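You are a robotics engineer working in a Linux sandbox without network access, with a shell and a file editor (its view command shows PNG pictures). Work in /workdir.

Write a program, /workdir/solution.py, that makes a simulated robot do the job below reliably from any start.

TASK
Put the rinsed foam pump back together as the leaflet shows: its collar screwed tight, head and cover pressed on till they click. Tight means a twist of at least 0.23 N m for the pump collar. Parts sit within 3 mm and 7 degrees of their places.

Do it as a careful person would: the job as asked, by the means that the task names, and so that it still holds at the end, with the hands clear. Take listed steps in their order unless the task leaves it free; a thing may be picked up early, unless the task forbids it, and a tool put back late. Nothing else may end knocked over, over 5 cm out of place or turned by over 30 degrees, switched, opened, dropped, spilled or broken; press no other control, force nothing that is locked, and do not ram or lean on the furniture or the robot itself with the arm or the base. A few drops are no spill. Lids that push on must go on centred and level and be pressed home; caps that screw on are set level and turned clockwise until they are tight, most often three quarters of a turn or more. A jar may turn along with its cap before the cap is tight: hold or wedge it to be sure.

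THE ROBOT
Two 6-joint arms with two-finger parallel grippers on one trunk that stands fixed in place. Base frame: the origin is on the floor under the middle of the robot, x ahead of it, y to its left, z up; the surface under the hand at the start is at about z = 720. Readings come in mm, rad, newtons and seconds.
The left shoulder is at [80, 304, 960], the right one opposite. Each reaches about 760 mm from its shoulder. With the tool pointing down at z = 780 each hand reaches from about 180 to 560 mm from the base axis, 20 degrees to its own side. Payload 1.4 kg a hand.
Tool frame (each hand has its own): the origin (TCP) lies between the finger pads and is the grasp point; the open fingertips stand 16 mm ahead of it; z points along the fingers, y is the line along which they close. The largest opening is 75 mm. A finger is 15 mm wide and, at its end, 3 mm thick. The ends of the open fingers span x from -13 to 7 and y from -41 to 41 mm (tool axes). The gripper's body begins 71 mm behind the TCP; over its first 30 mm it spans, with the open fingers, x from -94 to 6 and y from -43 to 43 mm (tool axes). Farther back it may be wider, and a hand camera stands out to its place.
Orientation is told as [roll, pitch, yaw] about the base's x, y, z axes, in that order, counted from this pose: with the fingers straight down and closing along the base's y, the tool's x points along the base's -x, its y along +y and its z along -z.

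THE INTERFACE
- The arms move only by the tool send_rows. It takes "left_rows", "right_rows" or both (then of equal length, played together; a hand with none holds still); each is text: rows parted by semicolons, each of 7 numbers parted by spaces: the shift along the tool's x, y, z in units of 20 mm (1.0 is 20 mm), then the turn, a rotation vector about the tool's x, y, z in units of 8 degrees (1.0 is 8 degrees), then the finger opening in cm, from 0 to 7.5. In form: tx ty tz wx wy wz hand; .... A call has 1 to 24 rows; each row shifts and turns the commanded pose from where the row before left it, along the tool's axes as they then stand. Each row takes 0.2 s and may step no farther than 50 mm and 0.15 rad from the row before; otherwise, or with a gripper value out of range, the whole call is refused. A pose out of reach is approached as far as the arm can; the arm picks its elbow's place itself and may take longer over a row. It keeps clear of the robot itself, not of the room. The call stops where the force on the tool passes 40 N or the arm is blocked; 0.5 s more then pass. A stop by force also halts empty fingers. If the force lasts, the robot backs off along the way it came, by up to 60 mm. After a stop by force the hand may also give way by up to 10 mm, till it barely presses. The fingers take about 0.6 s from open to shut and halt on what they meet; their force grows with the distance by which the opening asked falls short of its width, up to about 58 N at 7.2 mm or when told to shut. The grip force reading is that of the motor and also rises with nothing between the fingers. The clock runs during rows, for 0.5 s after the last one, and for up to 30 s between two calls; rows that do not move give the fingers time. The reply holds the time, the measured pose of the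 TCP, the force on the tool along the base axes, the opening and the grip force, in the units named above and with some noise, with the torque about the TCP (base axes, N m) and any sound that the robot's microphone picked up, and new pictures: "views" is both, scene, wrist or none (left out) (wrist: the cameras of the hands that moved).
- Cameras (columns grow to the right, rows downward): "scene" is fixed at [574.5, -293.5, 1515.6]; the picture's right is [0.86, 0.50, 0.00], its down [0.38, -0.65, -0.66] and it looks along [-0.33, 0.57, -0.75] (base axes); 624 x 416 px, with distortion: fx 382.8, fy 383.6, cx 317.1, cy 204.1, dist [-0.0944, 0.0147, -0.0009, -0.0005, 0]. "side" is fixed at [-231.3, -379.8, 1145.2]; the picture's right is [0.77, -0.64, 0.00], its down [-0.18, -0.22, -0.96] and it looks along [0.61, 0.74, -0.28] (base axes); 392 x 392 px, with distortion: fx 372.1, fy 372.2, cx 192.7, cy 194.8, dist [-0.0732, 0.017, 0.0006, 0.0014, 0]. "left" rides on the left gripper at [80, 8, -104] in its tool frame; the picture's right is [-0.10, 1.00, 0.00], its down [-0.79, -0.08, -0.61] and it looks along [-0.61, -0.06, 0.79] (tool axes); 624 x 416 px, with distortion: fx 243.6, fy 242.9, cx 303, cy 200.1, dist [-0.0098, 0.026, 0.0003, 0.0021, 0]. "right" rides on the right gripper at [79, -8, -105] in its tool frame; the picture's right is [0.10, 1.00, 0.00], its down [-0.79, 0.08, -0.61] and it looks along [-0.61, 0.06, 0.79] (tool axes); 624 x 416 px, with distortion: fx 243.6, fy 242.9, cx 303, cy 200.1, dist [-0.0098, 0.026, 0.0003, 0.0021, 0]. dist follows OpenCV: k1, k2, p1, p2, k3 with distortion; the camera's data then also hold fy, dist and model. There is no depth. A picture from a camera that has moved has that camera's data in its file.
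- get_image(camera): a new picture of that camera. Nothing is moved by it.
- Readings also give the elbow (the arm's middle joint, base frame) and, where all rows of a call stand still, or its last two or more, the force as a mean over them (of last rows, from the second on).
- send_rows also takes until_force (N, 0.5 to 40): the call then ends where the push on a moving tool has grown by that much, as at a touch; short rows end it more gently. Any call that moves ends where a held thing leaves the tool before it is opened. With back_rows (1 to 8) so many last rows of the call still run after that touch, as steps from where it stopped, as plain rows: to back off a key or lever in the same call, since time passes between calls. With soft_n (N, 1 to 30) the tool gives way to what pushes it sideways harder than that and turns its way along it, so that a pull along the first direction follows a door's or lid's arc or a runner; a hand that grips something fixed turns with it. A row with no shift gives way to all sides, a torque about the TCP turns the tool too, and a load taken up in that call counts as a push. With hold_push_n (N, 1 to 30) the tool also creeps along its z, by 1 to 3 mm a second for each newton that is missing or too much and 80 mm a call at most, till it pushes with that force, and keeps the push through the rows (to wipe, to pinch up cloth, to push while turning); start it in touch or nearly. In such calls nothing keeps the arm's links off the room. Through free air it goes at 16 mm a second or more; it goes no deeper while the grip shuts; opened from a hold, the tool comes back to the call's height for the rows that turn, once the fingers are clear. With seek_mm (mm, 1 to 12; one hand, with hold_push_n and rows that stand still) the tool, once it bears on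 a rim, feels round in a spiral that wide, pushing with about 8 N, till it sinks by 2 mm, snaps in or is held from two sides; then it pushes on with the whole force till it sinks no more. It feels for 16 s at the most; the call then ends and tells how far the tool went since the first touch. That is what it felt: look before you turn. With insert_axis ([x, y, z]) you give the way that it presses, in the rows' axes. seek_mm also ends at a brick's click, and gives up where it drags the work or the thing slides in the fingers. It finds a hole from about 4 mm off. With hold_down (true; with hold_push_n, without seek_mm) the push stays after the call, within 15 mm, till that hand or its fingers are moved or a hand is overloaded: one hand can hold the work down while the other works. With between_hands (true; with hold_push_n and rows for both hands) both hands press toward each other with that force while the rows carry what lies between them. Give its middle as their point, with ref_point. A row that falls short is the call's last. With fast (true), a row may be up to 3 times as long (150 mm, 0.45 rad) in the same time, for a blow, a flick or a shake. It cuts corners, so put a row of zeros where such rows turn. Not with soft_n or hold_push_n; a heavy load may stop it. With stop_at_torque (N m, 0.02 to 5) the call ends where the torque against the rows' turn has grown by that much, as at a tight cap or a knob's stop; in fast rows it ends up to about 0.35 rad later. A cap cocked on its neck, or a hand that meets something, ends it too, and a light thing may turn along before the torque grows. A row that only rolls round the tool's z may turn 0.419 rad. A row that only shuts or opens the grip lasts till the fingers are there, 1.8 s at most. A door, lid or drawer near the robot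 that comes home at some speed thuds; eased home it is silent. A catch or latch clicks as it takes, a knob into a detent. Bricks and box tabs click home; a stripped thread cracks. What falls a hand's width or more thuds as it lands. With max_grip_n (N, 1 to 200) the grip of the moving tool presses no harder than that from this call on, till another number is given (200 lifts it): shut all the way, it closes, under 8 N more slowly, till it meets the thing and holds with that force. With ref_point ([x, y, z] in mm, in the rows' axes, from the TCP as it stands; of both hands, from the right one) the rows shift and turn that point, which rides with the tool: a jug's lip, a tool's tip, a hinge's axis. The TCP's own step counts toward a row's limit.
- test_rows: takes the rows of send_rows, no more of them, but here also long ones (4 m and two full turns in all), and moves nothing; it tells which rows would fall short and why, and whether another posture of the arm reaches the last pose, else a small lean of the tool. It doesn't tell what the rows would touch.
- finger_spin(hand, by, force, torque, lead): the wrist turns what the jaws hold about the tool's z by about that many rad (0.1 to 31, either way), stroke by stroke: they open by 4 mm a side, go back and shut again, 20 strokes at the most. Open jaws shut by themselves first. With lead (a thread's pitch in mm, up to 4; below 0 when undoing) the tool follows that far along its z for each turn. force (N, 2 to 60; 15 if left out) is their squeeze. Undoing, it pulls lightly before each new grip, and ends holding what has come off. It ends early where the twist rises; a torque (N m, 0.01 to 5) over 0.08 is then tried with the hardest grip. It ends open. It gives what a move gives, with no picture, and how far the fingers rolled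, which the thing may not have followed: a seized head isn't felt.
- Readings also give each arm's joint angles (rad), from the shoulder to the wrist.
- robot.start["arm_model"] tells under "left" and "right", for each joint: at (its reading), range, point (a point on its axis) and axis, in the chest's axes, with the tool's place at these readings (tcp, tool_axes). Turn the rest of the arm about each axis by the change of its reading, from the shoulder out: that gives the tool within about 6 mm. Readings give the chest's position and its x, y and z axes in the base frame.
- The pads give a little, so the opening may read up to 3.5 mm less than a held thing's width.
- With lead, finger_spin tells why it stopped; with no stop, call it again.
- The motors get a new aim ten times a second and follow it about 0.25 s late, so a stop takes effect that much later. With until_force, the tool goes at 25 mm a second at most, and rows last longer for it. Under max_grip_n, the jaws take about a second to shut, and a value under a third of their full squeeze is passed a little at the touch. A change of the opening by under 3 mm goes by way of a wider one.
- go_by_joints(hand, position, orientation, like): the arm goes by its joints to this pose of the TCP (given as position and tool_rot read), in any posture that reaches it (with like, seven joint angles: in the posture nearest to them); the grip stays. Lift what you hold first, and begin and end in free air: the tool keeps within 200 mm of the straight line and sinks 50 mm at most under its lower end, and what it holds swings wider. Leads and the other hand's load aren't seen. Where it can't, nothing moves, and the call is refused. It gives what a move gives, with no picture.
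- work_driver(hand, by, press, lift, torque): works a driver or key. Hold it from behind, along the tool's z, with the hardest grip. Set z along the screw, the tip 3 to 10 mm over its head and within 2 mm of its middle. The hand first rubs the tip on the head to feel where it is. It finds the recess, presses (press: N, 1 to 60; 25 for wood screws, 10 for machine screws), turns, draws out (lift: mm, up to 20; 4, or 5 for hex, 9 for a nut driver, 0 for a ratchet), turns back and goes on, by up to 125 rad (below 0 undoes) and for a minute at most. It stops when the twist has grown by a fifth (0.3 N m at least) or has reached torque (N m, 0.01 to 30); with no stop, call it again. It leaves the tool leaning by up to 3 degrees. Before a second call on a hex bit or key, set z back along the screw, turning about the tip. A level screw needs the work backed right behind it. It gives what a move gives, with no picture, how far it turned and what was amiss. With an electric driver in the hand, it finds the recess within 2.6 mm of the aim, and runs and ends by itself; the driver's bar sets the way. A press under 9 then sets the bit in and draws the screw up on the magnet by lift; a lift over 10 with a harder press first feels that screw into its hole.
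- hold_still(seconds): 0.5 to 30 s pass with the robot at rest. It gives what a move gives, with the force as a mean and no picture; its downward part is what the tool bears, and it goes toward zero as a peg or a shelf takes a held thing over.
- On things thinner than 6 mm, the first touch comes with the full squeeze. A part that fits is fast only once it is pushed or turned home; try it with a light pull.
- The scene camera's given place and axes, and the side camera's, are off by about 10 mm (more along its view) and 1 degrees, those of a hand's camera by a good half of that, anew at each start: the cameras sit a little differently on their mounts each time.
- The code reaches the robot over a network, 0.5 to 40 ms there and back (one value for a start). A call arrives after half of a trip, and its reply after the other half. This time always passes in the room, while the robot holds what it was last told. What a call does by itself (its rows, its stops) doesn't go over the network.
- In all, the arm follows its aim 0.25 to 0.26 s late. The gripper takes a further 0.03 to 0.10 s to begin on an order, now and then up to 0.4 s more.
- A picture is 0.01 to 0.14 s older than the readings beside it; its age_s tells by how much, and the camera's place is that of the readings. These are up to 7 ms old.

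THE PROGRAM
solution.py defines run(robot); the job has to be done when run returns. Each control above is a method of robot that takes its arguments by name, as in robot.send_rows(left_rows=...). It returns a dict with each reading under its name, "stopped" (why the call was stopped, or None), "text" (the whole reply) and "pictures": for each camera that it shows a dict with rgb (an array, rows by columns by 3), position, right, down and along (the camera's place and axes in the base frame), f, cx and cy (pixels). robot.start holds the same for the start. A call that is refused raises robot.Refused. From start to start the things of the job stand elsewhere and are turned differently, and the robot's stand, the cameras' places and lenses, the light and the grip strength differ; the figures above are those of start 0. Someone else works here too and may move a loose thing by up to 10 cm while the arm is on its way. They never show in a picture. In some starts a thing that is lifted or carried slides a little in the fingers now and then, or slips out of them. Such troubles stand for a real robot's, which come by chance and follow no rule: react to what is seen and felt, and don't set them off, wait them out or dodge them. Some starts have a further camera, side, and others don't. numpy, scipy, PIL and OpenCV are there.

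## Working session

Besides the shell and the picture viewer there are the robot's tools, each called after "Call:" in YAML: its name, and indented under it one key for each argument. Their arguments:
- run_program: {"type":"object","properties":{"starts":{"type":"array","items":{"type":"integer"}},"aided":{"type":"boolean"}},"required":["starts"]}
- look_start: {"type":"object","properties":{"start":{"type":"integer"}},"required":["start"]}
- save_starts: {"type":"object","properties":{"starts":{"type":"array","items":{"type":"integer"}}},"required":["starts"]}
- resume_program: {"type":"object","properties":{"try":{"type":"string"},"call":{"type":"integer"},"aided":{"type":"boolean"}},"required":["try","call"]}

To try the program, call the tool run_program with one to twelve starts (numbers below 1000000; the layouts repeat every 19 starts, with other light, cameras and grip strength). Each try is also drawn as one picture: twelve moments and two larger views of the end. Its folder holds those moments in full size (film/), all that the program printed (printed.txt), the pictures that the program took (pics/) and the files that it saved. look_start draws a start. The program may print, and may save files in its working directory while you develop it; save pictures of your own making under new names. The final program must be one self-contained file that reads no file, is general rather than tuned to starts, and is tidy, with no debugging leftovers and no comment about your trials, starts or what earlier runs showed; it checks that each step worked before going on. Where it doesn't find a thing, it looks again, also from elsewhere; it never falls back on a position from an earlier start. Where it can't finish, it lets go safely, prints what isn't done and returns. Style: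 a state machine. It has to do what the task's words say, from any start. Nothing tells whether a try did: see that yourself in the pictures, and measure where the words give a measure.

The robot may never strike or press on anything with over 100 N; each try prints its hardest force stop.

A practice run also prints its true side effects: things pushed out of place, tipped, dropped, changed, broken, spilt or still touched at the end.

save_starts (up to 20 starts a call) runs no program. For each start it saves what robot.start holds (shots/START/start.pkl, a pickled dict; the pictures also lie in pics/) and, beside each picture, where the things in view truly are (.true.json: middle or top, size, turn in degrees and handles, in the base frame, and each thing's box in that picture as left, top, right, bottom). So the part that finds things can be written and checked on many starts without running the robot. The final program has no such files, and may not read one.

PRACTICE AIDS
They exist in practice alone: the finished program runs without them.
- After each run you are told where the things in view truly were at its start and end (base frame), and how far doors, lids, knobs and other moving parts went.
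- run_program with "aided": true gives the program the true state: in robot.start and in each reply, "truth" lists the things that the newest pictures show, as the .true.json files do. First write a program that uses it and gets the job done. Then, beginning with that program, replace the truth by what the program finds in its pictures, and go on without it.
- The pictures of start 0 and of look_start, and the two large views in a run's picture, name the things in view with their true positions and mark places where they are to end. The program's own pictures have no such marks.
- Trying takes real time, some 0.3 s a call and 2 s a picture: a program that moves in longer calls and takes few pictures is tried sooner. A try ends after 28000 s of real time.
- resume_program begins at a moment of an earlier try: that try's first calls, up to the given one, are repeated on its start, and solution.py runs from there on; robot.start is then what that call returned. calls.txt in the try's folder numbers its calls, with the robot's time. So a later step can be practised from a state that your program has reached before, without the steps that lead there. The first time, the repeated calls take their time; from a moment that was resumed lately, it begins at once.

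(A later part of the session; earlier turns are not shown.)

```bash
cd /workdir/dev; cat src/4_room.py
```

```text
# ---------------------------------------------------------------- the room

def block(origin, axes, low, high):
    low, high = np.array(low, float), np.array(high, float)
    return origin + axes @ (low + high) / 2, axes, (high - low) / 2


class Room:
    """The parts on the table, and named lists of boxes for all else that the arms must keep clear of.

    While a part is missing, the table counts as higher by clutter, the height of that part. Each
    time that a part is not where it seemed to be, it is noted in missed with that place.
    """

    def __init__(self, chest):
        self.parts, self.clutter, self.missed = {}, 0.0, []
        self.blocks = {"robot": [block(chest, np.eye(3), low, high) for low, high in (
            ((-300, -430, -400), (167, 430, -88)), ((-300, -75, -90), (-10, 75, 900)),
            ((0, 240, -90), (122, 360, 40)), ((0, -360, -90), (122, -240, 40)))]}

    def distance(self, points, without=()):
        """From each point to the nearest thing, up to 90 mm."""
        flat = points.reshape(-1, 3)
        nearest = np.full(len(flat), 90.0) if "table" in without else np.minimum(flat[:, 2] - TABLE - self.clutter, 90)
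        x, y, z = np.ascontiguousarray(flat.T)

        def within(middle, reach):
            return np.nonzero((z < middle[2] + reach[2]) & (np.abs(x - middle[0]) < reach[0])
                              & (np.abs(y - middle[1]) < reach[1]))[0]

        for name, blocks in self.blocks.items():
            for middle, axes, half in blocks if name not in without else ():
                near = within(middle, np.abs(axes) @ half + 90)
                out = np.abs(axes.T @ (flat[near] - middle).T) - half[:, None]
                nearest[near] = np.minimum(nearest[near], norm(np.maximum(out, 0).T) + np.minimum(out.max(0), 0))
        for kind, body in self.parts.items():
            if kind not in without:
                near = within(body.middle, np.abs(body.axis) * kind.height / 2 + kind.radius + 90)
                nearest[near] = np.minimum(nearest[near], body.distance(flat[near]))
        return nearest.reshape(points.shape[:-1])

    def in_sight(self, eyes, points, without=()):
        """Whether nothing known stands between eyes and points."""
        way = eyes - points
        reach = np.minimum(np.arange(12, 200, 5.0), norm(way)[..., None])
        lines = np.broadcast_to(points, way.shape)[..., None, :] + reach[..., None] * unit(way)[..., None, :]
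        return self.distance(lines, (*without, "table")).min(-1) > 1

    def behind_holder(self, eye, points):
        hidden = np.zeros(len(points), bool)
        for middle, axes, half in self.blocks.get("holder", ())[2:]:
            start, way = (eye - middle) @ axes, (points - eye) @ axes + 1e-9
            near, far = (-np.sign(way) * half - start) / way, (np.sign(way) * half - start) / way
            hidden |= (near.max(1) < np.minimum(far.min(1), 1)) & (far.min(1) > 0)
        return hidden

    def is_free(self, point, kind):
        """Whether a point is outside all things but the given part, and not in or over an upright one."""
        point = np.r_[point[:2], max(point[2], TABLE + HOLDER_PLATE + 3)]
        inside = [norm(point[:2] - other.middle[:2]) < other.kind.radius + 2
                  for other in self.parts.values() if other.kind is not kind and abs(other.axis[2]) > 0.94]
        return not any(inside) and self.distance(point, (kind, "table", *["holder"] * (kind is PIN))) > 0.5

    def has_room_for(self, body):
        if body.upright and body.kind is not PIN and self.distance(body.at(3.5), (body.kind, "table")) < 3:
            return False
        return all(self.is_free(body.at(share * body.kind.height), body.kind) for share in (0.4, 0.6, 0.85))


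WORK_AREA = (160, -190), (630, 530)


def around(xy, reach):
    return np.maximum(xy[:2] - reach, WORK_AREA[0]), np.minimum(xy[:2] + reach, WORK_AREA[1])


def spots(views, kind, region):
    """Places on the table where most views show a patch like the part, the likeliest first."""
    (x0, y0), (x1, y1) = region
    xs, ys = np.arange(x0, x1, 3.0), np.arange(y0, y1, 3.0)
    points = grid(xs, ys, [TABLE + min(kind.radius, kind.height / 2) + 3]).reshape(len(xs), len(ys), 3)
    total, weight = 0.0, 0.5
    for view in views:
        pixels = view.project(points)
        seen = sample(view.open, pixels) * np.minimum(1, 300 / norm(points - view.eye)).astype(np.float32) ** 2
        image = sample(view.channel(kind.tint, 1.0), pixels) * seen
        fine, wide = (cv2.GaussianBlur(image, (0, 0), s) / (cv2.GaussianBlur(seen, (0, 0), s) + 1e-3)
                      for s in (kind.radius / 8, 4 + kind.radius / 2.5))
        total, weight = total + seen * np.tanh((fine - wide) / (2 * kind.contrast)), weight + seen
    merit = cv2.GaussianBlur(total / weight, (0, 0), kind.radius / 6)
    while merit.max() > 0:
        xy = points.reshape(-1, 3)[merit.argmax(), :2]
        merit[norm(points[..., :2] - xy) < 12 + kind.radius / 2] = -1
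        yield xy


def other_ways(kind, xy):
    """A part lying or upside down, with the bulk of its outline over xy."""
    heights = np.arange(kind.height)
    areas = np.array([kind.radius_at(h, h) for h in heights]) ** 2
    bulk = areas @ heights / areas.sum() - kind.height / 2
    for slope, level in kind.rests():
        for heading in circle(24) if slope < 2.9 else [] if kind is SPRING else [0.0]:
            axis = np.array([np.sin(slope) * np.cos(heading), np.sin(slope) * np.sin(heading), np.cos(slope)])
            yield Body(kind, np.r_[xy - bulk * axis[:2], TABLE + level], axis)


def nearest_views(views, room, body, count=6):
    ends = np.array([body.at(0), body.middle, body.at(body.kind.height)])
    ends[:, 2] = np.maximum(ends[:, 2], TABLE + 8)
    views = [view for view in views if view.shows(ends).any()]
    if not views:
        return views
    clear = room.in_sight(np.array([view.eye for view in views])[:, None], ends, (body.kind,))
    shown = (clear & [view.shows(ends) for view in views]).sum(1)
    order = np.argsort([norm(view.eye - body.middle) for view in views] - 150 * shown)
    return [views[k] for k in order[:count] if shown[k]]


def refine(views, body):
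    """A rough find, fitted to the views and scored anew."""
    spread = (6, 6, 0.7, 0.0002) if abs(body.axis[2]) > 0.99 else (6, 6, 2.5, 0.15)
    body, = fit(views, [body], [spread], reaches=(3.5, 2.5, 1.5, 1.5))
    return best_shift(views, body, np.zeros((1, 3)))


def locate(view, body, reach):
    """A body found anew in one picture, up to reach mm from where it is believed to be."""
    (moved,), _ = likeliest([sightings(view, [body], (), reach)], [(1,)], [(reach / 2, reach / 2, 2.5)])
    return refine([view], replace(body, middle=body.middle + moved))


def standing_ways(room, kind, xy):
    """A part upright at xy: the way it is put ready and, close to the holder, on its plate."""
    by_holder = kind is not PIN and any(norm(np.maximum(np.abs((np.r_[xy, TABLE] - middle) @ axes) - half, 0)) < 12
                                        for middle, axes, half in room.blocks.get("holder", ()))
    return [as_laid_out(kind, xy)] + [standing(kind, xy, HOLDER_PLATE)] * by_holder


def scan(views, room, kind, region):
    """Rough places of a large upright part, the likeliest first."""
    (x0, y0), (x1, y1) = region
    found = []
    for xy in grid(np.arange(x0 + 35, x1 + 35, 70), np.arange(y0 + 35, y1 + 35, 70)):
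        near = nearest_views(views, room, standing(kind, xy), 4)
        found.append(best_shift(near, standing(kind, xy), grid(span(36, 3.6), span(36, 3.6), [0]), 36))
    return [body.middle[:2] for body in sorted(found, key=lambda body: -body.score)]


def search(views, room, kind, region, expected=None):
    """The best find of a part in a region of the table, or None. Less will do where it is expected."""
    def free(places, count):
        places = (xy for xy in places if room.is_free(np.r_[xy, TABLE + kind.radius], kind))
        return [(xy, nearest_views(views, room, standing(kind, xy))) for xy in islice(places, count)]

    patches, found = free(spots(views, kind, region), 10), []
    shifts = grid(span(18, 2), span(18, 2), [0])
    for xy, near in [] if kind is BARREL else free(scan(views, room, kind, region), 6) if kind.pale else patches:
        found += filter(room.has_room_for, [best_shift(near, body, shifts) for body in standing_ways(room, kind, xy)])
    if max((body.score for body in found), default=0) < (0.55 if kind.pale else 0.7):
        shifts = grid(span(15, 2.5), span(15, 2.5), [0])
        for xy, near in patches[:4]:
            ways = filter(room.has_room_for, [best_shift(near[:4], body, shifts) for body in other_ways(kind, xy)])
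            found += sorted(ways, key=lambda body: -body.score)[:2]
    found = [refine(nearest_views(views, room, body), body) for body in sorted(found, key=lambda b: -b.score)[:4]]
    found = [body for body in found if sum(k is kind and norm(body.middle - at) < 12 for k, at in room.missed) < 3]
    best = max(found, key=lambda body: body.score + 0.06 * body.upright, default=None)
    if best is None:
        return None
    least = 0.4 if kind is BOTTLE else 0.58 if kind is SPRING and not best.upright else 0.48
    if expected is not None and norm(best.middle - expected) < 15:
        least = 0.42 if kind.pale else 0.38
    return best if best.score > least else None


def outline_of(corners, step):
    """Edge points, tangents and outward ways of a flat polygon."""
    corners = np.array(corners, float)
    found = []
    for a, b in zip(corners, np.roll(corners, -1, 0)):
        along = unit(b - a)
        away = a - corners.mean(0)
        count = max(1, int(norm(b - a) / step))
        found += [(a + f * (b - a), along, unit(away - along * (away @ along))) for f in (np.arange(count) + 0.5) / count]
    return np.array(found).transpose(1, 0, 2)


def best_placing(views, outlines, placings, shifts):
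    """Merit, origin and axes at which outlines, each with its tint, fit the views best."""
    best = -np.inf, None, None
    for origin, axes in placings:
        merit = 0
        for edges, tint in outlines:
            placed = edges @ axes.T + np.array([origin, np.zeros(3), np.zeros(3)])[:, None]
            merit = merit + match(views, lambda _: placed, tint, 0.15, shifts, 40)
        if merit.max() > best[0]:
            best = merit.max(), origin + shifts[merit.argmax()], axes
    return best


def cage_top():
    """The outlines of the white top of the holder's cage and of the hole in it, in the holder's axes."""
    hole = outline_of([120, 0, 84] + 8.5 * about(2, circle(20))[:, :, 0], 9) * np.array([1, 1, -1])[:, None, None]
    return [(outline_of([(91, -22, 84), (149, -22, 84), (149, 22, 84), (91, 22, 84)], 4), GREY), (hole, GREY)]


def align(view, holder, point):
    """Shifts a view's camera so that it sees the holder's cage where the map has it, if point is beside that."""
    middle, axes, _ = holder[4]
    if norm((point - middle)[:2]) > 60:
        return
    found = origin = middle - axes @ [120, 0, 81]
    for steps in (span(13, 1), span(1.2, 0.3)):
        merit, found, _ = best_placing([view], cage_top(), [(found, axes)], grid(steps, steps, steps))
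    trace("align", merit, origin - found)
    if merit - (norm(origin - found) / 25) ** 2 > 0.95:
        view.place(view.shift + origin - found)
        view.mask()


def find_holder(views, pin):
    """The holder's plate, its rail with the pin in the middle, and the cage at its end."""
    views = sorted(views, key=lambda view: norm(view.eye - pin.middle))[:7]
    outlines = [(outline_of([(-71, -30, 5), (158, -30, 5), (158, 30, 5), (-71, 30, 5)], 10), GREY), cage_top()[0]]
    origin = np.r_[pin.middle[:2], TABLE]
    axes = best_placing(views, outlines, [(origin, about(2, a)) for a in circle(150)], grid([-2, 2], [-2, 2], [0]))[2]
    axes = best_placing(views, outlines, [(origin, axes @ about(2, a)) for a in span(0.04, 0.008)], np.zeros((1, 3)))[2]
    return [block(origin, axes, low, high) for low, high in (
        ((-71, -30, -9), (158, 30, HOLDER_PLATE)), ((-65, -12, 0), (69, 12, HOLDER_RAIL)),
        ((91, -22, 0), (96, 22, 84)), ((144, -22, 0), (149, 22, 84)), ((91, -22, 78), (149, 22, 84)),
        ((91, -22, 0), (149, 22, 12)))]


def find_leaflet(views):
    """The leaflet on its stand, found by the yellow disc on it and then by its edges."""
    slope = about(1, -1.1)
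    middle = slope @ [46, -126, 0]
    disc = outline_of(middle + 31 * about(2, circle(30))[:, :, 0] @ slope.T, 20), COLLAR.tint
    sheet = outline_of(np.array([(0, 210, 0), (0, -210, 0), (120, -210, 0), (120, 210, 0)]) @ slope.T, 12), GREY
    places = [(np.r_[xy, TABLE], np.eye(3)) for xy in grid(np.arange(450, 680, 60), np.arange(0, 420, 60))]
    origin = best_placing(views, [disc], places, grid(span(30, 4), span(30, 4), [0]))[1]
    places = [(origin + middle - about(2, a) @ middle, about(2, a)) for a in span(0.15, 0.015)]
    _, origin, axes = best_placing(views, [disc, sheet], places, grid(span(8, 2), span(8, 2), [0]))
    return [block(origin, axes @ slope, (-5, -214, -150), (302, 214, 4))]


def find_housings(views, rightmost):
    """The row of tall filter housings on the right, and all that stands beyond it."""
    region = (180, -330), (600, min(-90, rightmost - 40))
    shifts = grid(span(18, 2), span(18, 2), [0])
    found = [best_shift(views, standing(HOUSING, xy), shifts) for xy in islice(spots(views, HOUSING, region), 10)]
    best = max(found, key=lambda body: body.score + 0.002 * body.middle[1])
    edge = best.middle[1] + HOUSING.radius + 6
    return [block(np.zeros(3), np.eye(3), (150, -900, 0), (best.middle[0] + 230, edge, TABLE + HOUSING.height + 4)),
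            block(np.zeros(3), np.eye(3), (480, -900, 0), (900, edge - 90, 1100))]


def find_wall(views):
    """The wall on the left, found by the dark gap along the table's edge."""
    ys = np.arange(380, 640, 2.0)
    points = grid(ys, np.arange(240, 460, 8.0), [TABLE])[:, [1, 0, 2]].reshape(len(ys), -1, 3)
    total, weight = 0.0, 1e-3
    for view in views:
        pixels = view.project(points)
        seen = sample(view.open, pixels) * (300 / norm(points - view.eye)) ** 4
        total, weight = total + seen * sample(view.channel(GREY), pixels), weight + seen
    light = total / weight
    dip = np.median(np.minimum(light[:-16], light[16:]) - light[8:-8], 1)
    return [block(np.zeros(3), np.eye(3), (0, ys[8 + dip.argmax()] - 3, 0), (900, 900, 1500))]
```

```bash
cd /workdir/dev; cat src/5_arm.py
```

```text
# ---------------------------------------------------------------- the arms

class Link:
    """The robot and its latest reply."""

    def __init__(self, robot):
        self.robot, self.reply, self.snaps = robot, robot.start, 0

    def send(self, **arguments):
        try:
            self.reply = self.robot.send_rows(**arguments)
        except self.robot.Refused as refusal:
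            raise Setback(f"a motion was refused: {refusal}") from None
        self.snaps += any(line.startswith("heard") and ("snap" in line or "click" in line)
                          for line in self.reply["text"].splitlines())

    def look(self, *arms):
        self.send(views="wrist", **{arm.name + "_rows": arm.row(np.zeros(3), np.zeros(3)) for arm in arms})
        return [View(self.reply["pictures"][arm.name], arm) for arm in arms]


class Arm:
    """One arm: its readings, its calibration, what it holds (in tool axes) and its motions."""

    def __init__(self, link, room, name):
        self.link, self.room, self.name = link, room, name
        self.side = 1 if name == "left" else -1
        self.base = np.array(link.reply["chest position"]) + [60, 300 * self.side, 0]
        self.parked = self.base + [200, 20 * self.side, 40], facing(0.1 * self.side)
        self.other, self.load, self.held_gap, self.barred = None, [], 0.0, []
        self.error, self.offset = np.zeros(15), np.zeros(3)
        self.opening = min(75.0, self.gap)
        picture = link.reply["pictures"][name]
        tcp, rot = self.reading()
        axes = np.array([picture["right"], picture["down"], picture["along"]]).T
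        self.eye, self.eye_axes = find_mount(picture, rot.T @ (picture["position"] - tcp), rot.T @ axes,
                                             self.side, self.gap)

    def read(self, what):
        return np.array(self.link.reply[self.name + "_" + what], float)

    @property
    def gap(self):
        return max(float(self.read("finger_gap")), 0.0)

    def reading(self):
        return self.read("position"), Rotation.from_euler("xyz", self.read("tool_rot")).as_matrix() @ DOWN

    def joints(self):
        return inverse(self.base, *self.reading())

    def true_pose(self, q, error=None):
        error = self.error if error is None else error
        tcp, rot, _ = forward(self.base, q + joint_error(error, q))
        return tcp + error[9:12] + rot @ error[12:], rot

    def pose(self):
        return self.true_pose(self.joints())

    def solve(self, tcp, rot):
        """The joint readings at which the tool truly has this pose."""
        q = inverse(self.base, tcp - self.error[9:12] - rot @ self.error[12:], rot)
        return q - joint_error(self.error, q - joint_error(self.error, q))

    def held(self):
        return [body.moved(*self.pose()) for body in self.load]

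    def take(self, bodies):
        tcp, rot = self.pose()
        self.load, self.held_gap = [body.moved(-rot.T @ tcp, rot.T) for body in bodies], self.gap

    def faces(self, point):
        """Whether a point is well in view of the hand's camera."""
        tcp, rot = self.pose()
        sight = (point - tcp - rot @ self.eye) @ rot @ self.eye_axes
        return norm(sight) < 290 and unit(sight)[2] > 0.7

    def outline(self):
        """The arm as it stands, in groups of balls whose convex hulls cover it."""
        q = self.joints()
        links = link_balls(forward(self.base, q + joint_error(self.error, q))[2])
        return [carried(balls, *self.pose()) for balls in hand_balls(self.gap)] + [links[2:8], links[7:]]

    def balls(self, q, gap=None, load=()):
        """The arm at some joints, as balls with the margin that each piece needs."""
        finger, thumb, palm, camera = hand_balls(self.gap if gap is None else gap)
        hand = np.vstack([finger, thumb, palm + [0, 0, 0, 4], camera + [0, 0, 0, 5]] + [body.balls() for body in load])
        links = link_balls(forward(self.base, q + joint_error(self.error, q))[2]) + [0, 0, 0, 8]
        return np.concatenate([links[..., 2:, :], carried(hand, *self.true_pose(q))], -2)

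    def clearance(self, q, gap=None, load=(), without=(), beside=None, low=False):
        """The room left round the arm at each row of joints, and to the balls beside, if given.

        With low, being close to the table does not count as long as it is not touched.
        """
        free = np.full(len(q), -100.0)
        good = joint_room(q) > 0.03
        if good.any():
            balls = self.balls(q[good], gap, load)
            space = self.room.distance(balls[..., :3], (*without, "table") if low else without)
            space = np.where(balls[..., 2] - balls[..., 3] < TABLE, np.minimum(space, balls[..., 2] - TABLE), space)
            upper = balls[:, :1, :3] - self.base
            hand = balls[:, 5:, :3] - self.base
            share = np.clip((hand * upper).sum(-1, keepdims=True) / LINKS[0] ** 2, 0, 1)
            space[:, 5:] = np.minimum(space[:, 5:], norm(hand - share * upper) - 46)
            for k in range(0, len(balls), 32) if beside is not None else ():
                apart = (cdist(balls[k:k + 32, :, :3].reshape(-1, 3), beside[:, :3]) - beside[:, 3]).min(1)
                space[k:k + 32] = np.minimum(space[k:k + 32], apart.reshape(-1, space.shape[1]))
            free[good] = (space - balls[..., 3]).min(1)
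        return free

    def shuns(self, q):
        """For each row of joints, how often the arm has failed to get to about there."""
        return (np.abs(q[..., None, :] - np.reshape(self.barred, (-1, 6))).max(-1) < 0.15).sum(-1)

    def row(self, shift, rotation):
        return " ".join(f"{v:.4f}" for v in (*shift / 20, *np.degrees(rotation) / 8, self.opening / 10))

    def play(self, tcps, rots, **options):
        """Runs through read poses. False where a stop that the options asked for ended it early."""
        tcp, rot = self.reading()
        rows = []
        for next_tcp, next_rot in zip(tcps, rots):
            rows.append(self.row(rot.T @ (next_tcp - tcp), turn_vector(rot.T @ next_rot)))
            tcp, rot = next_tcp, next_rot
        for first in range(0, len(rows), 24):
            self.link.send(**{self.name + "_rows": ";".join(rows[first:first + 24])}, **options)
            if self.load and not self.holds():
                raise Setback(f"the {self.load[0].kind.name} left the fingers")
            if "out of reach" in self.link.reply["text"]:
                self.barred.append(inverse(self.base, tcp, rot))
                raise Setback(f"the {self.name} arm could not get there")
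            if self.link.reply["stopped"]:
                if "until_force" in options or "stop_at_torque" in options:
                    return False
                raise Setback(self.link.reply["stopped"])
        return True

    def holds(self):
        return self.gap > max(0.6 * self.held_gap - 0.5, 0.6)

    @staticmethod
    def eased(steps):
        share = np.linspace(0, 1, 2 + int(1.5 * steps))[1:, None]
        return share * share * (3 - 2 * share)

    def line(self, tcp, rot=None, step=20, **options):
        """Goes straight to a pose. Each call also makes up for what the last one fell short."""
        q = self.solve(tcp, self.pose()[1] if rot is None else rot)
        if joint_room(q) < -0.05:
            raise Setback(f"a pose is out of the {self.name} arm's reach")
        (start, start_rot), (end, end_rot, _) = self.reading(), forward(self.base, q)
        rotation = turn_vector(start_rot.T @ end_rot)
        share = self.eased(max(norm(end - start) / step, norm(rotation) / min(0.13, step / 100)))
        return self.play(start + share * (end - start), start_rot @ turn(share * rotation), **options)

    def settle(self, tcp, rot, within=1.2):
        """Makes up for sag and friction, but does not go on pushing against something."""
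        rest = self.read("ft_force")
        for _ in range(3):
            if norm(self.pose()[0] - tcp) < within or norm(self.read("ft_force") - rest) > 7:
                break
            self.line(tcp, rot, step=8)

    def nudge(self, shift):
        """A small shift in a single row, which scatters less than a longer motion does."""
        tcp, rot = self.reading()
        self.play([tcp + rot @ self.pose()[1].T @ shift], [rot])

    def twist(self, angle):
        """Turns the hand about the plumb line through what it pinches."""
        tcp, rot = self.pose()
        rotation = rot.T @ (angle * UP)
        pinch = np.array([0, 0, PINCH_DEPTH])
        self.link.send(**{self.name + "_rows": self.row(pinch - turn(rotation) @ pinch, rotation)})

    def swing(self, goal):
        """Goes to some joints with all of them turning evenly."""
        start = self.joints()
        tcps, rots, _ = forward(self.base, start + np.linspace(0, 1, 21)[:, None] * (goal - start))
        turns = norm(turn_vector(rots[1:] @ rots[:-1].transpose(0, 2, 1)))
        steps = 20 * max(norm(np.diff(tcps, axis=0)).max() / (25 if self.load else 40), turns.max() / 0.14)
        self.play(*forward(self.base, start + self.eased(steps) * (goal - start))[:2])

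    def travel(self, tcp, rot):
        """Goes to a pose by a way that keeps clear of everything."""
        goal = self.solve(tcp, rot)
        if np.abs(goal - self.joints()).max() > 0.015:
            for q in self.route(self.joints(), goal):
                self.swing(q)

    def route(self, start, goal):
        """Joints to pass from start to goal: the cheapest way through a web whose legs are checked as needed."""
        beside = self.other.balls(self.other.joints(), load=self.other.load)
        ends = np.array([start, goal])
        end_free, end_tcps = self.clearance(ends, None, self.load, (), beside), self.true_pose(ends)[0]
        if end_free[1] < min(-6, end_free[0]):
            self.barred.append(goal)
            raise Setback(f"there is no room for the {self.name} arm where it should go")
        near = np.vstack([self.ways_out(q) for q in ends])
        spread = np.random.default_rng(0).normal(0, 0.35, (8,) + near.shape)
        nodes = np.vstack([near, (near + spread).reshape(-1, 6)])
        nodes = np.vstack([ends, nodes[self.clearance(nodes, None, self.load, (), beside) > 2]])
        costs, checked = cdist(nodes, nodes, "chebyshev") + 0.15, set()
        while len(checked) < 900:
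            before = dijkstra(costs, indices=1, return_predecessors=True)[1]
            path = [0]
            while path[-1] != 1 and path[-1] >= 0:
                path.append(before[path[-1]])
            if path[-1] < 0:
                break
            legs = [leg for leg in zip(path, path[1:]) if frozenset(leg) not in checked]
            if not legs:
                return nodes[path[1:]]
            for a, b in legs:
                way = np.linspace(nodes[a], nodes[b], 3 + int(costs[a, b] / 0.05))
                wanted = np.minimum(20, (end_free + 0.3 * norm(self.true_pose(way)[0][:, None] - end_tcps)).min(1) - 1)
                free = self.clearance(way, None, self.load, (), beside)
                blocked = ((free - np.minimum(wanted, 0.5 * wanted)).min() < -1 or free[1:-1].min() < -50
                           or self.shuns(way[cdist(way, ends, "chebyshev").min(1) > 0.3]).any())
                costs[a, b] = costs[b, a] = np.inf if blocked else costs[a, b] + 0.3 * max((wanted - free).max(), 0)
                checked.add(frozenset((a, b)))
        self.barred.append(goal)
        raise Setback(f"the {self.name} arm has no clear way")

    def ways_out(self, q):
        """Joints to pass on leaving q: above it, behind it, and drawn in toward the shoulder."""
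        tcp, rot = self.true_pose(q)
        drawn_in = np.array([q[0], -0.15, 0.15, 0.0, 0.0, q[5]])
        back = tcp + np.array([30 * UP, 70 * UP, 140 * UP, -50 * rot[:, 2], -90 * rot[:, 2] + 30 * UP,
                               90 * unit((self.base - tcp) * [1, 1, 0]) + 30 * UP])
        return np.vstack([self.solve(back, np.array([rot] * len(back))), (q + drawn_in) / 2, drawn_in])

    def park(self):
        self.travel(*self.parked)

    def grip(self, opening, squeeze=None):
        self.opening = float(np.clip(opening, 0, 75))
        options = {"max_grip_n": squeeze} if squeeze else {}
        self.link.send(**{self.name + "_rows": self.row(np.zeros(3), np.zeros(3))}, **options)
```

```bash
cd /workdir/dev; cat src/6_plans.py
```

```text
# ---------------------------------------------------------------- planning

PINCH_DEPTH = 10.0
APPROACH = 45.0
CAMERA_PITCH = 0.658
WORK_SPOT = np.array([335.0, 150.0])


def ease(arm, tcps, rots, gap, without=(), beside=None):
    """How freely an arm can take each series of poses (last axis): up to 2, and -inf where it cannot."""
    q = arm.solve(tcps, np.broadcast_to(rots, tcps.shape + (3,)))
    merit = np.minimum(joint_room(q).min(-1), 0.45) / 0.45
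    able, free = merit > 0.12, np.full(merit.shape, 20.0)
    for k in range(q.shape[-2]):
        free[able] = np.minimum(free[able], arm.clearance(q[able, k], gap, (), without, beside, low=True))
        able &= free > 0
    merit += np.sqrt(np.abs(free) / 20) - 1.5 * np.exp(-np.abs(free) / 2.5) - 2 * arm.shuns(q).max(-1)
    return np.where(able, merit, -np.inf)


def way_out(room, body):
    """The sideways shift, mostly none, after which a part can be lifted straight up."""
    sideways = [np.zeros(3)] + [length * unit(way * [1, 1, 0]) + 3 * UP for length in (10, 30, 55, 80)
                                for way in (body.axis, *about(2, circle(12))[:, :, 0])]
    balls = body.balls()[:, :3]
    now = room.distance(balls, (body.kind, "table")).min()
    for shift in sideways:
        steps = np.vstack([np.linspace(0.2, 1, 5)[:, None] * shift, shift + np.arange(6, 100, 6)[:, None] * UP])
        if room.distance(balls + steps[:, None], (body.kind, "table")).min() > min(now, 3) - 1.0:
            return shift
    return sideways[0]


@dataclass
class Grip:
    """A way to take a part: at the height pinch, with the fingers set aside along the tool's x."""
    arm: Arm
    body: Body
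    pinch: float
    play: float
    aside: float = 0.0
    rot: np.ndarray = None
    merit: float = 0.0

    @property
    def width(self):
        return self.body.kind.width_at(self.pinch)

    @property
    def opening(self):
        return min(self.width + self.play, 75)

    @property
    def tcp(self):
        """Raised where the fingertips would touch the table."""
        tcp = self.body.at(self.pinch) + self.rot @ [self.aside, 0, -PINCH_DEPTH]
        tips = carried(np.vstack(hand_balls(self.opening)[:2]), tcp, self.rot)
        return tcp + UP * np.maximum(TABLE + 1.2 - (tips[..., 2] - tips[..., 3]).min(-1), 0)[..., None]

    @property
    def load(self):
        return self.body.moved(-self.rot.T @ self.tcp, self.rot.T)

    def on(self, body):
        """This grip on the part where it is seen now, turned with it if the arm can follow."""
        turned = replace(self, body=body, rot=swing_onto(self.body.axis, body.axis) @ self.rot)
        return turned if joint_room(self.arm.solve(turned.tcp, turned.rot)) > 0.05 else replace(self, body=body)

    def approach(self):
        """Shifts along the tool's axes from this grip to where the hand stops to look, the farthest first.

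        Beside something tall, the hand looks from farther up as well and comes down away from that.
        """
        sides, backs = np.array([0, -4, 4, -8, 8]), np.array([14, 30, APPROACH, 55, 65, APPROACH + 35])
        tcps = self.tcp + grid(sides, [0], -backs) @ self.rot.T
        free = self.arm.clearance(self.arm.solve(tcps, np.array([self.rot] * len(tcps))), without=(self.body.kind, "table"))
        free = free.reshape(len(sides), -1)
        far = free[0, 2] < 10 and free[0, -1] > free[0, 2] + 3
        side = sides[np.minimum(free[:, :6 if far else 3].min(1), 7).argmax()]
        return grid([side], [0], [-APPROACH - 35, -APPROACH - 20, -14] if far else [-APPROACH, -14])

    def leanings(self, nozzle):
        """This grip at its best for each lean of the fingers against the part's axis."""
        body = self.body
        heading, lean = grid(circle(36), np.r_[span(np.pi, 0.15), -0.07, 0.07]).T
        rot = frame(body.axis) @ facing(heading, lean)
        keep = (np.abs(rot[:, 2, 1]) < 0.2) & (rot[:, 2, 2] < -0.3)
        rot, lean = rot[keep], lean[keep]
        tcp, out = replace(self, rot=rot).tcp, way_out(self.arm.room, body)
        shut = carried(np.vstack(hand_balls(self.width + 1.5)), tcp, rot)
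        poses = np.stack([tcp, *(tcp - back * rot[:, :, 2] for back in (APPROACH / 2, APPROACH))], 1)
        merit = np.minimum(ease(self.arm, poses, rot[:, None], self.opening, (body.kind,)),
                           ease(self.arm, tcp[:, None] + out + np.array([0 * UP, 25 * UP, 50 * UP]), rot[:, None],
                                self.width, (body.kind,)))
        merit -= 2 * np.abs(rot[:, 2, 1]) + 0.5 * (1 + rot[:, 2, 2]) + 1.5 * np.abs(np.sin(lean)) * body.upright
        merit -= 8 * np.maximum(np.abs(rot @ unit(self.arm.eye) @ body.axis) - 0.88, 0) * (not body.kind.stands)
        if nozzle is not None:
            merit -= 4 * np.maximum(np.abs(rot[:, :, 1] @ nozzle) - 0.3, 0)
        able = merit > -np.inf
        merit[able] -= 1.5 * ~self.arm.room.in_sight(poses[able, 1] + rot[able] @ self.arm.eye, body.at(self.pinch), (body.kind,))
        merit[(body.distance(shut[..., :3]) - shut[..., 3]).min(1) < 0] = -np.inf
        best = [np.nonzero(lean == value)[0][merit[lean == value].argmax()] for value in np.unique(lean)]
        return [replace(self, rot=rot[k], merit=self.merit + merit[k]) for k in best if merit[k] > -np.inf]


def placings(arm, load, width, goal, rise):
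    """Merits, TCPs and tool axes for bringing a held part down to goal from rise above it.

    Where the fingers, shut or opened, would meet the pump, the poses end that much higher.
    """
    rot = turn(circle(36)[:, None] * goal.axis) @ frame(goal.axis) @ frame(load.axis).T
    tcp = goal.middle - rot @ load.middle
    gap, without, lift = width + 8, (load.kind,), 0.0
    if goal.upright and goal.at(0)[2] > TABLE + 10:
        fingers = carried(np.vstack(hand_balls(width)[:2] + hand_balls(gap)[:2]), tcp[0], rot[0])
        lifts = np.arange(0, 60, 0.5)
        free = (arm.room.distance(fingers[:, :3] + lifts[:, None, None] * UP, without) - fingers[:, 3]).min(1)
        lift = lifts[free < 1.5].max(initial=-0.5) + 0.5
    tcp = tcp + lift * UP
    merit = ease(arm, tcp[:, None] + np.array([4, 25, max(rise - lift, 50)])[:, None] * UP, rot[:, None], gap, without)
    return merit - 5 * np.abs(rot[:, 2, 1]), tcp, rot


def best_grip(arms, body, pinches, goals, rise, nozzle=None):
    """The best grip that leads to one of the goals (pairs of merit and Body), and that goal.

    Narrower openings and grips beside the part's middle are tried where the room is tight.
    """
    best = -np.inf, None, None
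    ends = [body] + [replace(body, axis=-body.axis)] * (body.kind is SPRING and not body.upright)
    for play, aside, cost in ((22, 0, 0.0), (22, -3, 0.3), (11, 0, 0.5), (11, -3, 0.8), (11, 3, 0.9)):
        for arm, end, pinch in product(arms, ends, pinches):
            handicap = cost + 0.5 * (arm.side < 0)
            if best[0] > max((worth for worth, _ in goals), default=-9) + 3.4 - handicap:
                continue
            grips = Grip(arm, end, pinch, play, aside, merit=-handicap).leanings(nozzle)
            for grip, (worth, goal) in product(sorted(grips, key=lambda grip: -grip.merit), goals):
                if grip.merit + worth + 2 > best[0]:
                    total = grip.merit + worth + placings(arm, grip.load, grip.width, goal, rise)[0].max()
                    best = max(best, (total, grip, goal), key=lambda option: option[0])
    return best


def spot_merit(room, kind, xy):
    """How good places are for setting a part down: clear of other things, and handy for both arms."""
    points = np.c_[xy, np.full(len(xy), TABLE + 15)]
    free = room.distance(points, (kind, "table")) - kind.radius
    return np.minimum(free, 55) / 30 - 3 * (free < 12) - (norm(xy - WORK_SPOT) / 130) ** 2


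def free_spots(room, kind, count):
    xy = grid(np.arange(250, 450, 10), np.arange(-40, 340, 10))
    merit = spot_merit(room, kind, xy)
    for _ in range(count):
        yield merit.max(), xy[merit.argmax()]
        merit[norm(xy - xy[merit.argmax()]) < 50] = -np.inf


def waysides(arms, body, seat, rise):
    """Merits and poses in which a part may be set down, to be taken from there in a better grip."""
    room, kind = arms[0].room, body.kind
    spots = list(free_spots(room, kind, 4))
    found = [(merit + 3, standing(kind, xy)) for merit, xy in spots if kind.stands]
    lying = []
    for merit, xy in spots if seat and not body.upright else ():
        for rest in list(other_ways(kind, xy))[::2]:
            if abs(rest.axis[2]) < 0.9 and room.distance(rest.balls()[:, :3], (kind, "table")).min() > 14:
                grips = Grip(arms[0], rest, kind.pinch, 22).leanings(None)
                onward = [grip.merit + placings(grip.arm, grip.load, grip.width, seat, rise)[0].max() for grip in grips]
                lying += [(merit / 2 + max(onward) - 3, rest)] if onward and max(onward) > -np.inf else []
        if len(lying) > 5:
            break
    return found + sorted(lying, key=lambda option: -option[0])[:8]


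def viewpoints(arm, target, rises, distances, without=()):
    """Merits, TCPs, tool axes and sight lines of poses from which the camera sees target beside the fingers."""
    heading, rise, distance, below, aside = grid(circle(24), rises, distances, (0.15, 0.4), (-0.5, 0, 0.5)).T
    sight = np.c_[np.cos(rise) * np.cos(heading), np.cos(rise) * np.sin(heading), -np.sin(rise)]
    eye = target - distance[:, None] * sight
    rot = facing(heading + aside, np.pi / 2 - rise + below - CAMERA_PITCH)
    tcp = eye - rot @ arm.eye
    merit = ease(arm, tcp[:, None], rot[:, None], 75.0) - distance / 120 - 0.2 * np.abs(aside)
    keep = merit > -np.inf
    keep[keep] = arm.clearance(arm.solve(tcp[keep], rot[keep]), 75.0) > 12
    keep[keep] = arm.room.in_sight(eye[keep], target, without)
    return merit[keep], tcp[keep], rot[keep], sight[keep]


def plan_watch(arm, mouth, merits, paths, rots):
    """Which of an arm's paths to take, and a pose from which the other hand then watches from the side."""
    view_merits, view_tcps, view_rots, sights = viewpoints(arm.other, mouth, (0.2, 0.4, 0.6), (150, 180, 215, 260), SEAT)
    view_joints = arm.other.solve(view_tcps, view_rots)
    coming = np.linspace(arm.other.solve(*arm.other.parked), view_joints, 8, axis=1)[:, 3:-1]
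    best = -np.inf, None, None
    for k in np.argsort(-merits)[:24:2]:
        if merits[k] == -np.inf or not len(sights):
            break
        joints = arm.solve(paths[k], np.array([rots[k]] * len(paths[k])))
        beside = arm.balls(joints, arm.gap + 12, arm.load).reshape(-1, 4)
        own_sight = unit((mouth - paths[k, 0] - rots[k] @ arm.eye) * [1, 1, 0])
        across = np.abs(np.cross(own_sight, unit(sights * [1, 1, 0]))[:, 2])
        merit = merits[k] + view_merits + 3 * np.minimum(across, 0.92)
        chosen = np.argsort(-merit)[:400]
        free = arm.other.clearance(view_joints[chosen], 75.0, without=(*SEAT, "table"), beside=beside)
        merit = np.where(free > 14, merit[chosen] + np.minimum(free, 35) / 25, -np.inf)
        chosen, merit = chosen[np.argsort(-merit)[:200:5]], -np.sort(-merit)[:200:5]
        free = arm.other.clearance(coming[chosen].reshape(-1, 6), 75.0, without=(*SEAT, "table"), beside=beside)
        merit += np.minimum(free.reshape(len(chosen), -1).min(1), 0) / 25
        if merit.max() > best[0]:
            v = chosen[merit.argmax()]
            best = merit.max(), k, (view_tcps[v], view_rots[v])
    if best[1] is None:
        raise Setback("there is no room for both hands at the pump")
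    return best[1:]


def plan_insertion(arm, goal, rise, mouth):
    """The inserting hand's last pose, and the pose of the other hand that watches."""
    merits, tcps, rots = placings(arm, arm.load[0], arm.gap, goal, rise)
    top = goal.middle[2] + rise - (rots[0] @ arm.load[0].middle)[2]
    paths = tcps[:, None] + np.linspace(0, max(top - tcps[0, 2], 50), 3)[:, None] * UP
    k, watch = plan_watch(arm, mouth, merits, paths, rots)
    return (tcps[k], rots[k]), watch


def collar_poses(xy, yaws, lift=0.0, lean=0.0):
    rot = facing(yaws, lean)
    return np.r_[xy[:2], TABLE + SEAT[COLLAR] + COLLAR.pinch + lift] - PINCH_DEPTH * rot[..., 2], rot


def stroke_range(arm, xy):
    """The widest run of yaws through which a hand can turn the collar, from the highest down."""
    yaws = np.arctan2(*(xy - arm.base[:2])[::-1]) - span(2.4, 0.07)
    tcp, rot = collar_poses(xy, yaws)
    able = ease(arm, tcp[:, None] + np.array([0 * UP, 45 * UP]), rot[:, None], 75.0, SEAT) > 0.9
    runs = np.split(np.arange(len(yaws)), np.nonzero(np.diff(able))[0] + 1)
    return yaws[max(runs, key=lambda run: able[run].sum())] if able.any() else yaws[:0]


HOLD_HEIGHT, HOLD_APPROACH, HOLD_TURN = 42.0, 60.0, 0.6


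@dataclass
class Hold:
    """How one hand holds the bottle, at xy and lift over the table, while the other turns the collar.

    The turning hand leans by lean, takes the collar at first_yaw and starts each stroke at yaw.
    """
    xy: np.ndarray
    lift: float
    rot: np.ndarray
    first_yaw: float
    yaw: float
    lean: float
    down: tuple = None


def plan_hold(turner, spot):
    """The merit of the best Hold, and that Hold. There is room for both hands only with the pump lifted."""
    holder, best = turner.other, (-np.inf, None)
    heading, lean = grid(circle(36), (1.3, 1.4, 1.5)).T
    rots, tilts, yaws = facing(heading, lean), np.array([0, -0.25, -0.5]), circle(36)
    tcp, rot = collar_poses(spot, yaws, 0, tilts[:, None])
    taking = ease(turner, np.stack([tcp, tcp - 40 * rot[..., 2], tcp + 80 * UP], -2), rot[..., None, :, :], 72.0, PUMP_BELOW_MESH)
    for xy, lift in product((spot, *grid((330, 390), (80, 160))), (50, 80, 130)):
        worth = -lift / 150 - norm(xy - spot) / 150
        if worth + 6 < best[0]:
            continue
        tcps = np.r_[xy, TABLE + lift + HOLD_HEIGHT] - np.array([4, HOLD_APPROACH])[:, None] * rots[:, None, :, 2]
        merits = worth + ease(holder, tcps, rots[:, None], 75.0, PUMP_BELOW_MESH)
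        merits[holder.clearance(holder.solve(tcps[:, 0], rots), 75.0, without=PUMP_BELOW_MESH) < 4] = -np.inf
        for k in np.argsort(-merits)[:8]:
            if merits[k] + 4 <= best[0]:
                break
            middle, tilt = grid(heading[k] + span(0.6, 0.3), tilts).T
            tcp, rot = collar_poses(xy, middle[:, None] + [HOLD_TURN / 2, 0, -HOLD_TURN / 2], lift, tilt[:, None])
            beside = holder.balls(holder.solve(tcps[k, 0], rots[k]), 75.0)
            free = turner.clearance(turner.solve(tcp, rot).reshape(-1, 6), 62.0, (), PUMP_BELOW_MESH, beside)
            free = free.reshape(-1, 3).min(1)
            merit = merits[k] + ease(turner, tcp, rot, 62.0, PUMP_BELOW_MESH) + np.minimum(free, 30) / 15 + tilt
            merit += np.tile(np.minimum(taking.max(1) - 1.5, 0), len(merit) // len(tilts))
            merit[free < 10] = -np.inf
            j = merit.argmax()
            if merit[j] > best[0]:
                best = merit[j], Hold(xy, lift, rots[k], yaws[taking[j % len(tilts)].argmax()],
                                      middle[j] + HOLD_TURN / 2, tilt[j])
    return best
```

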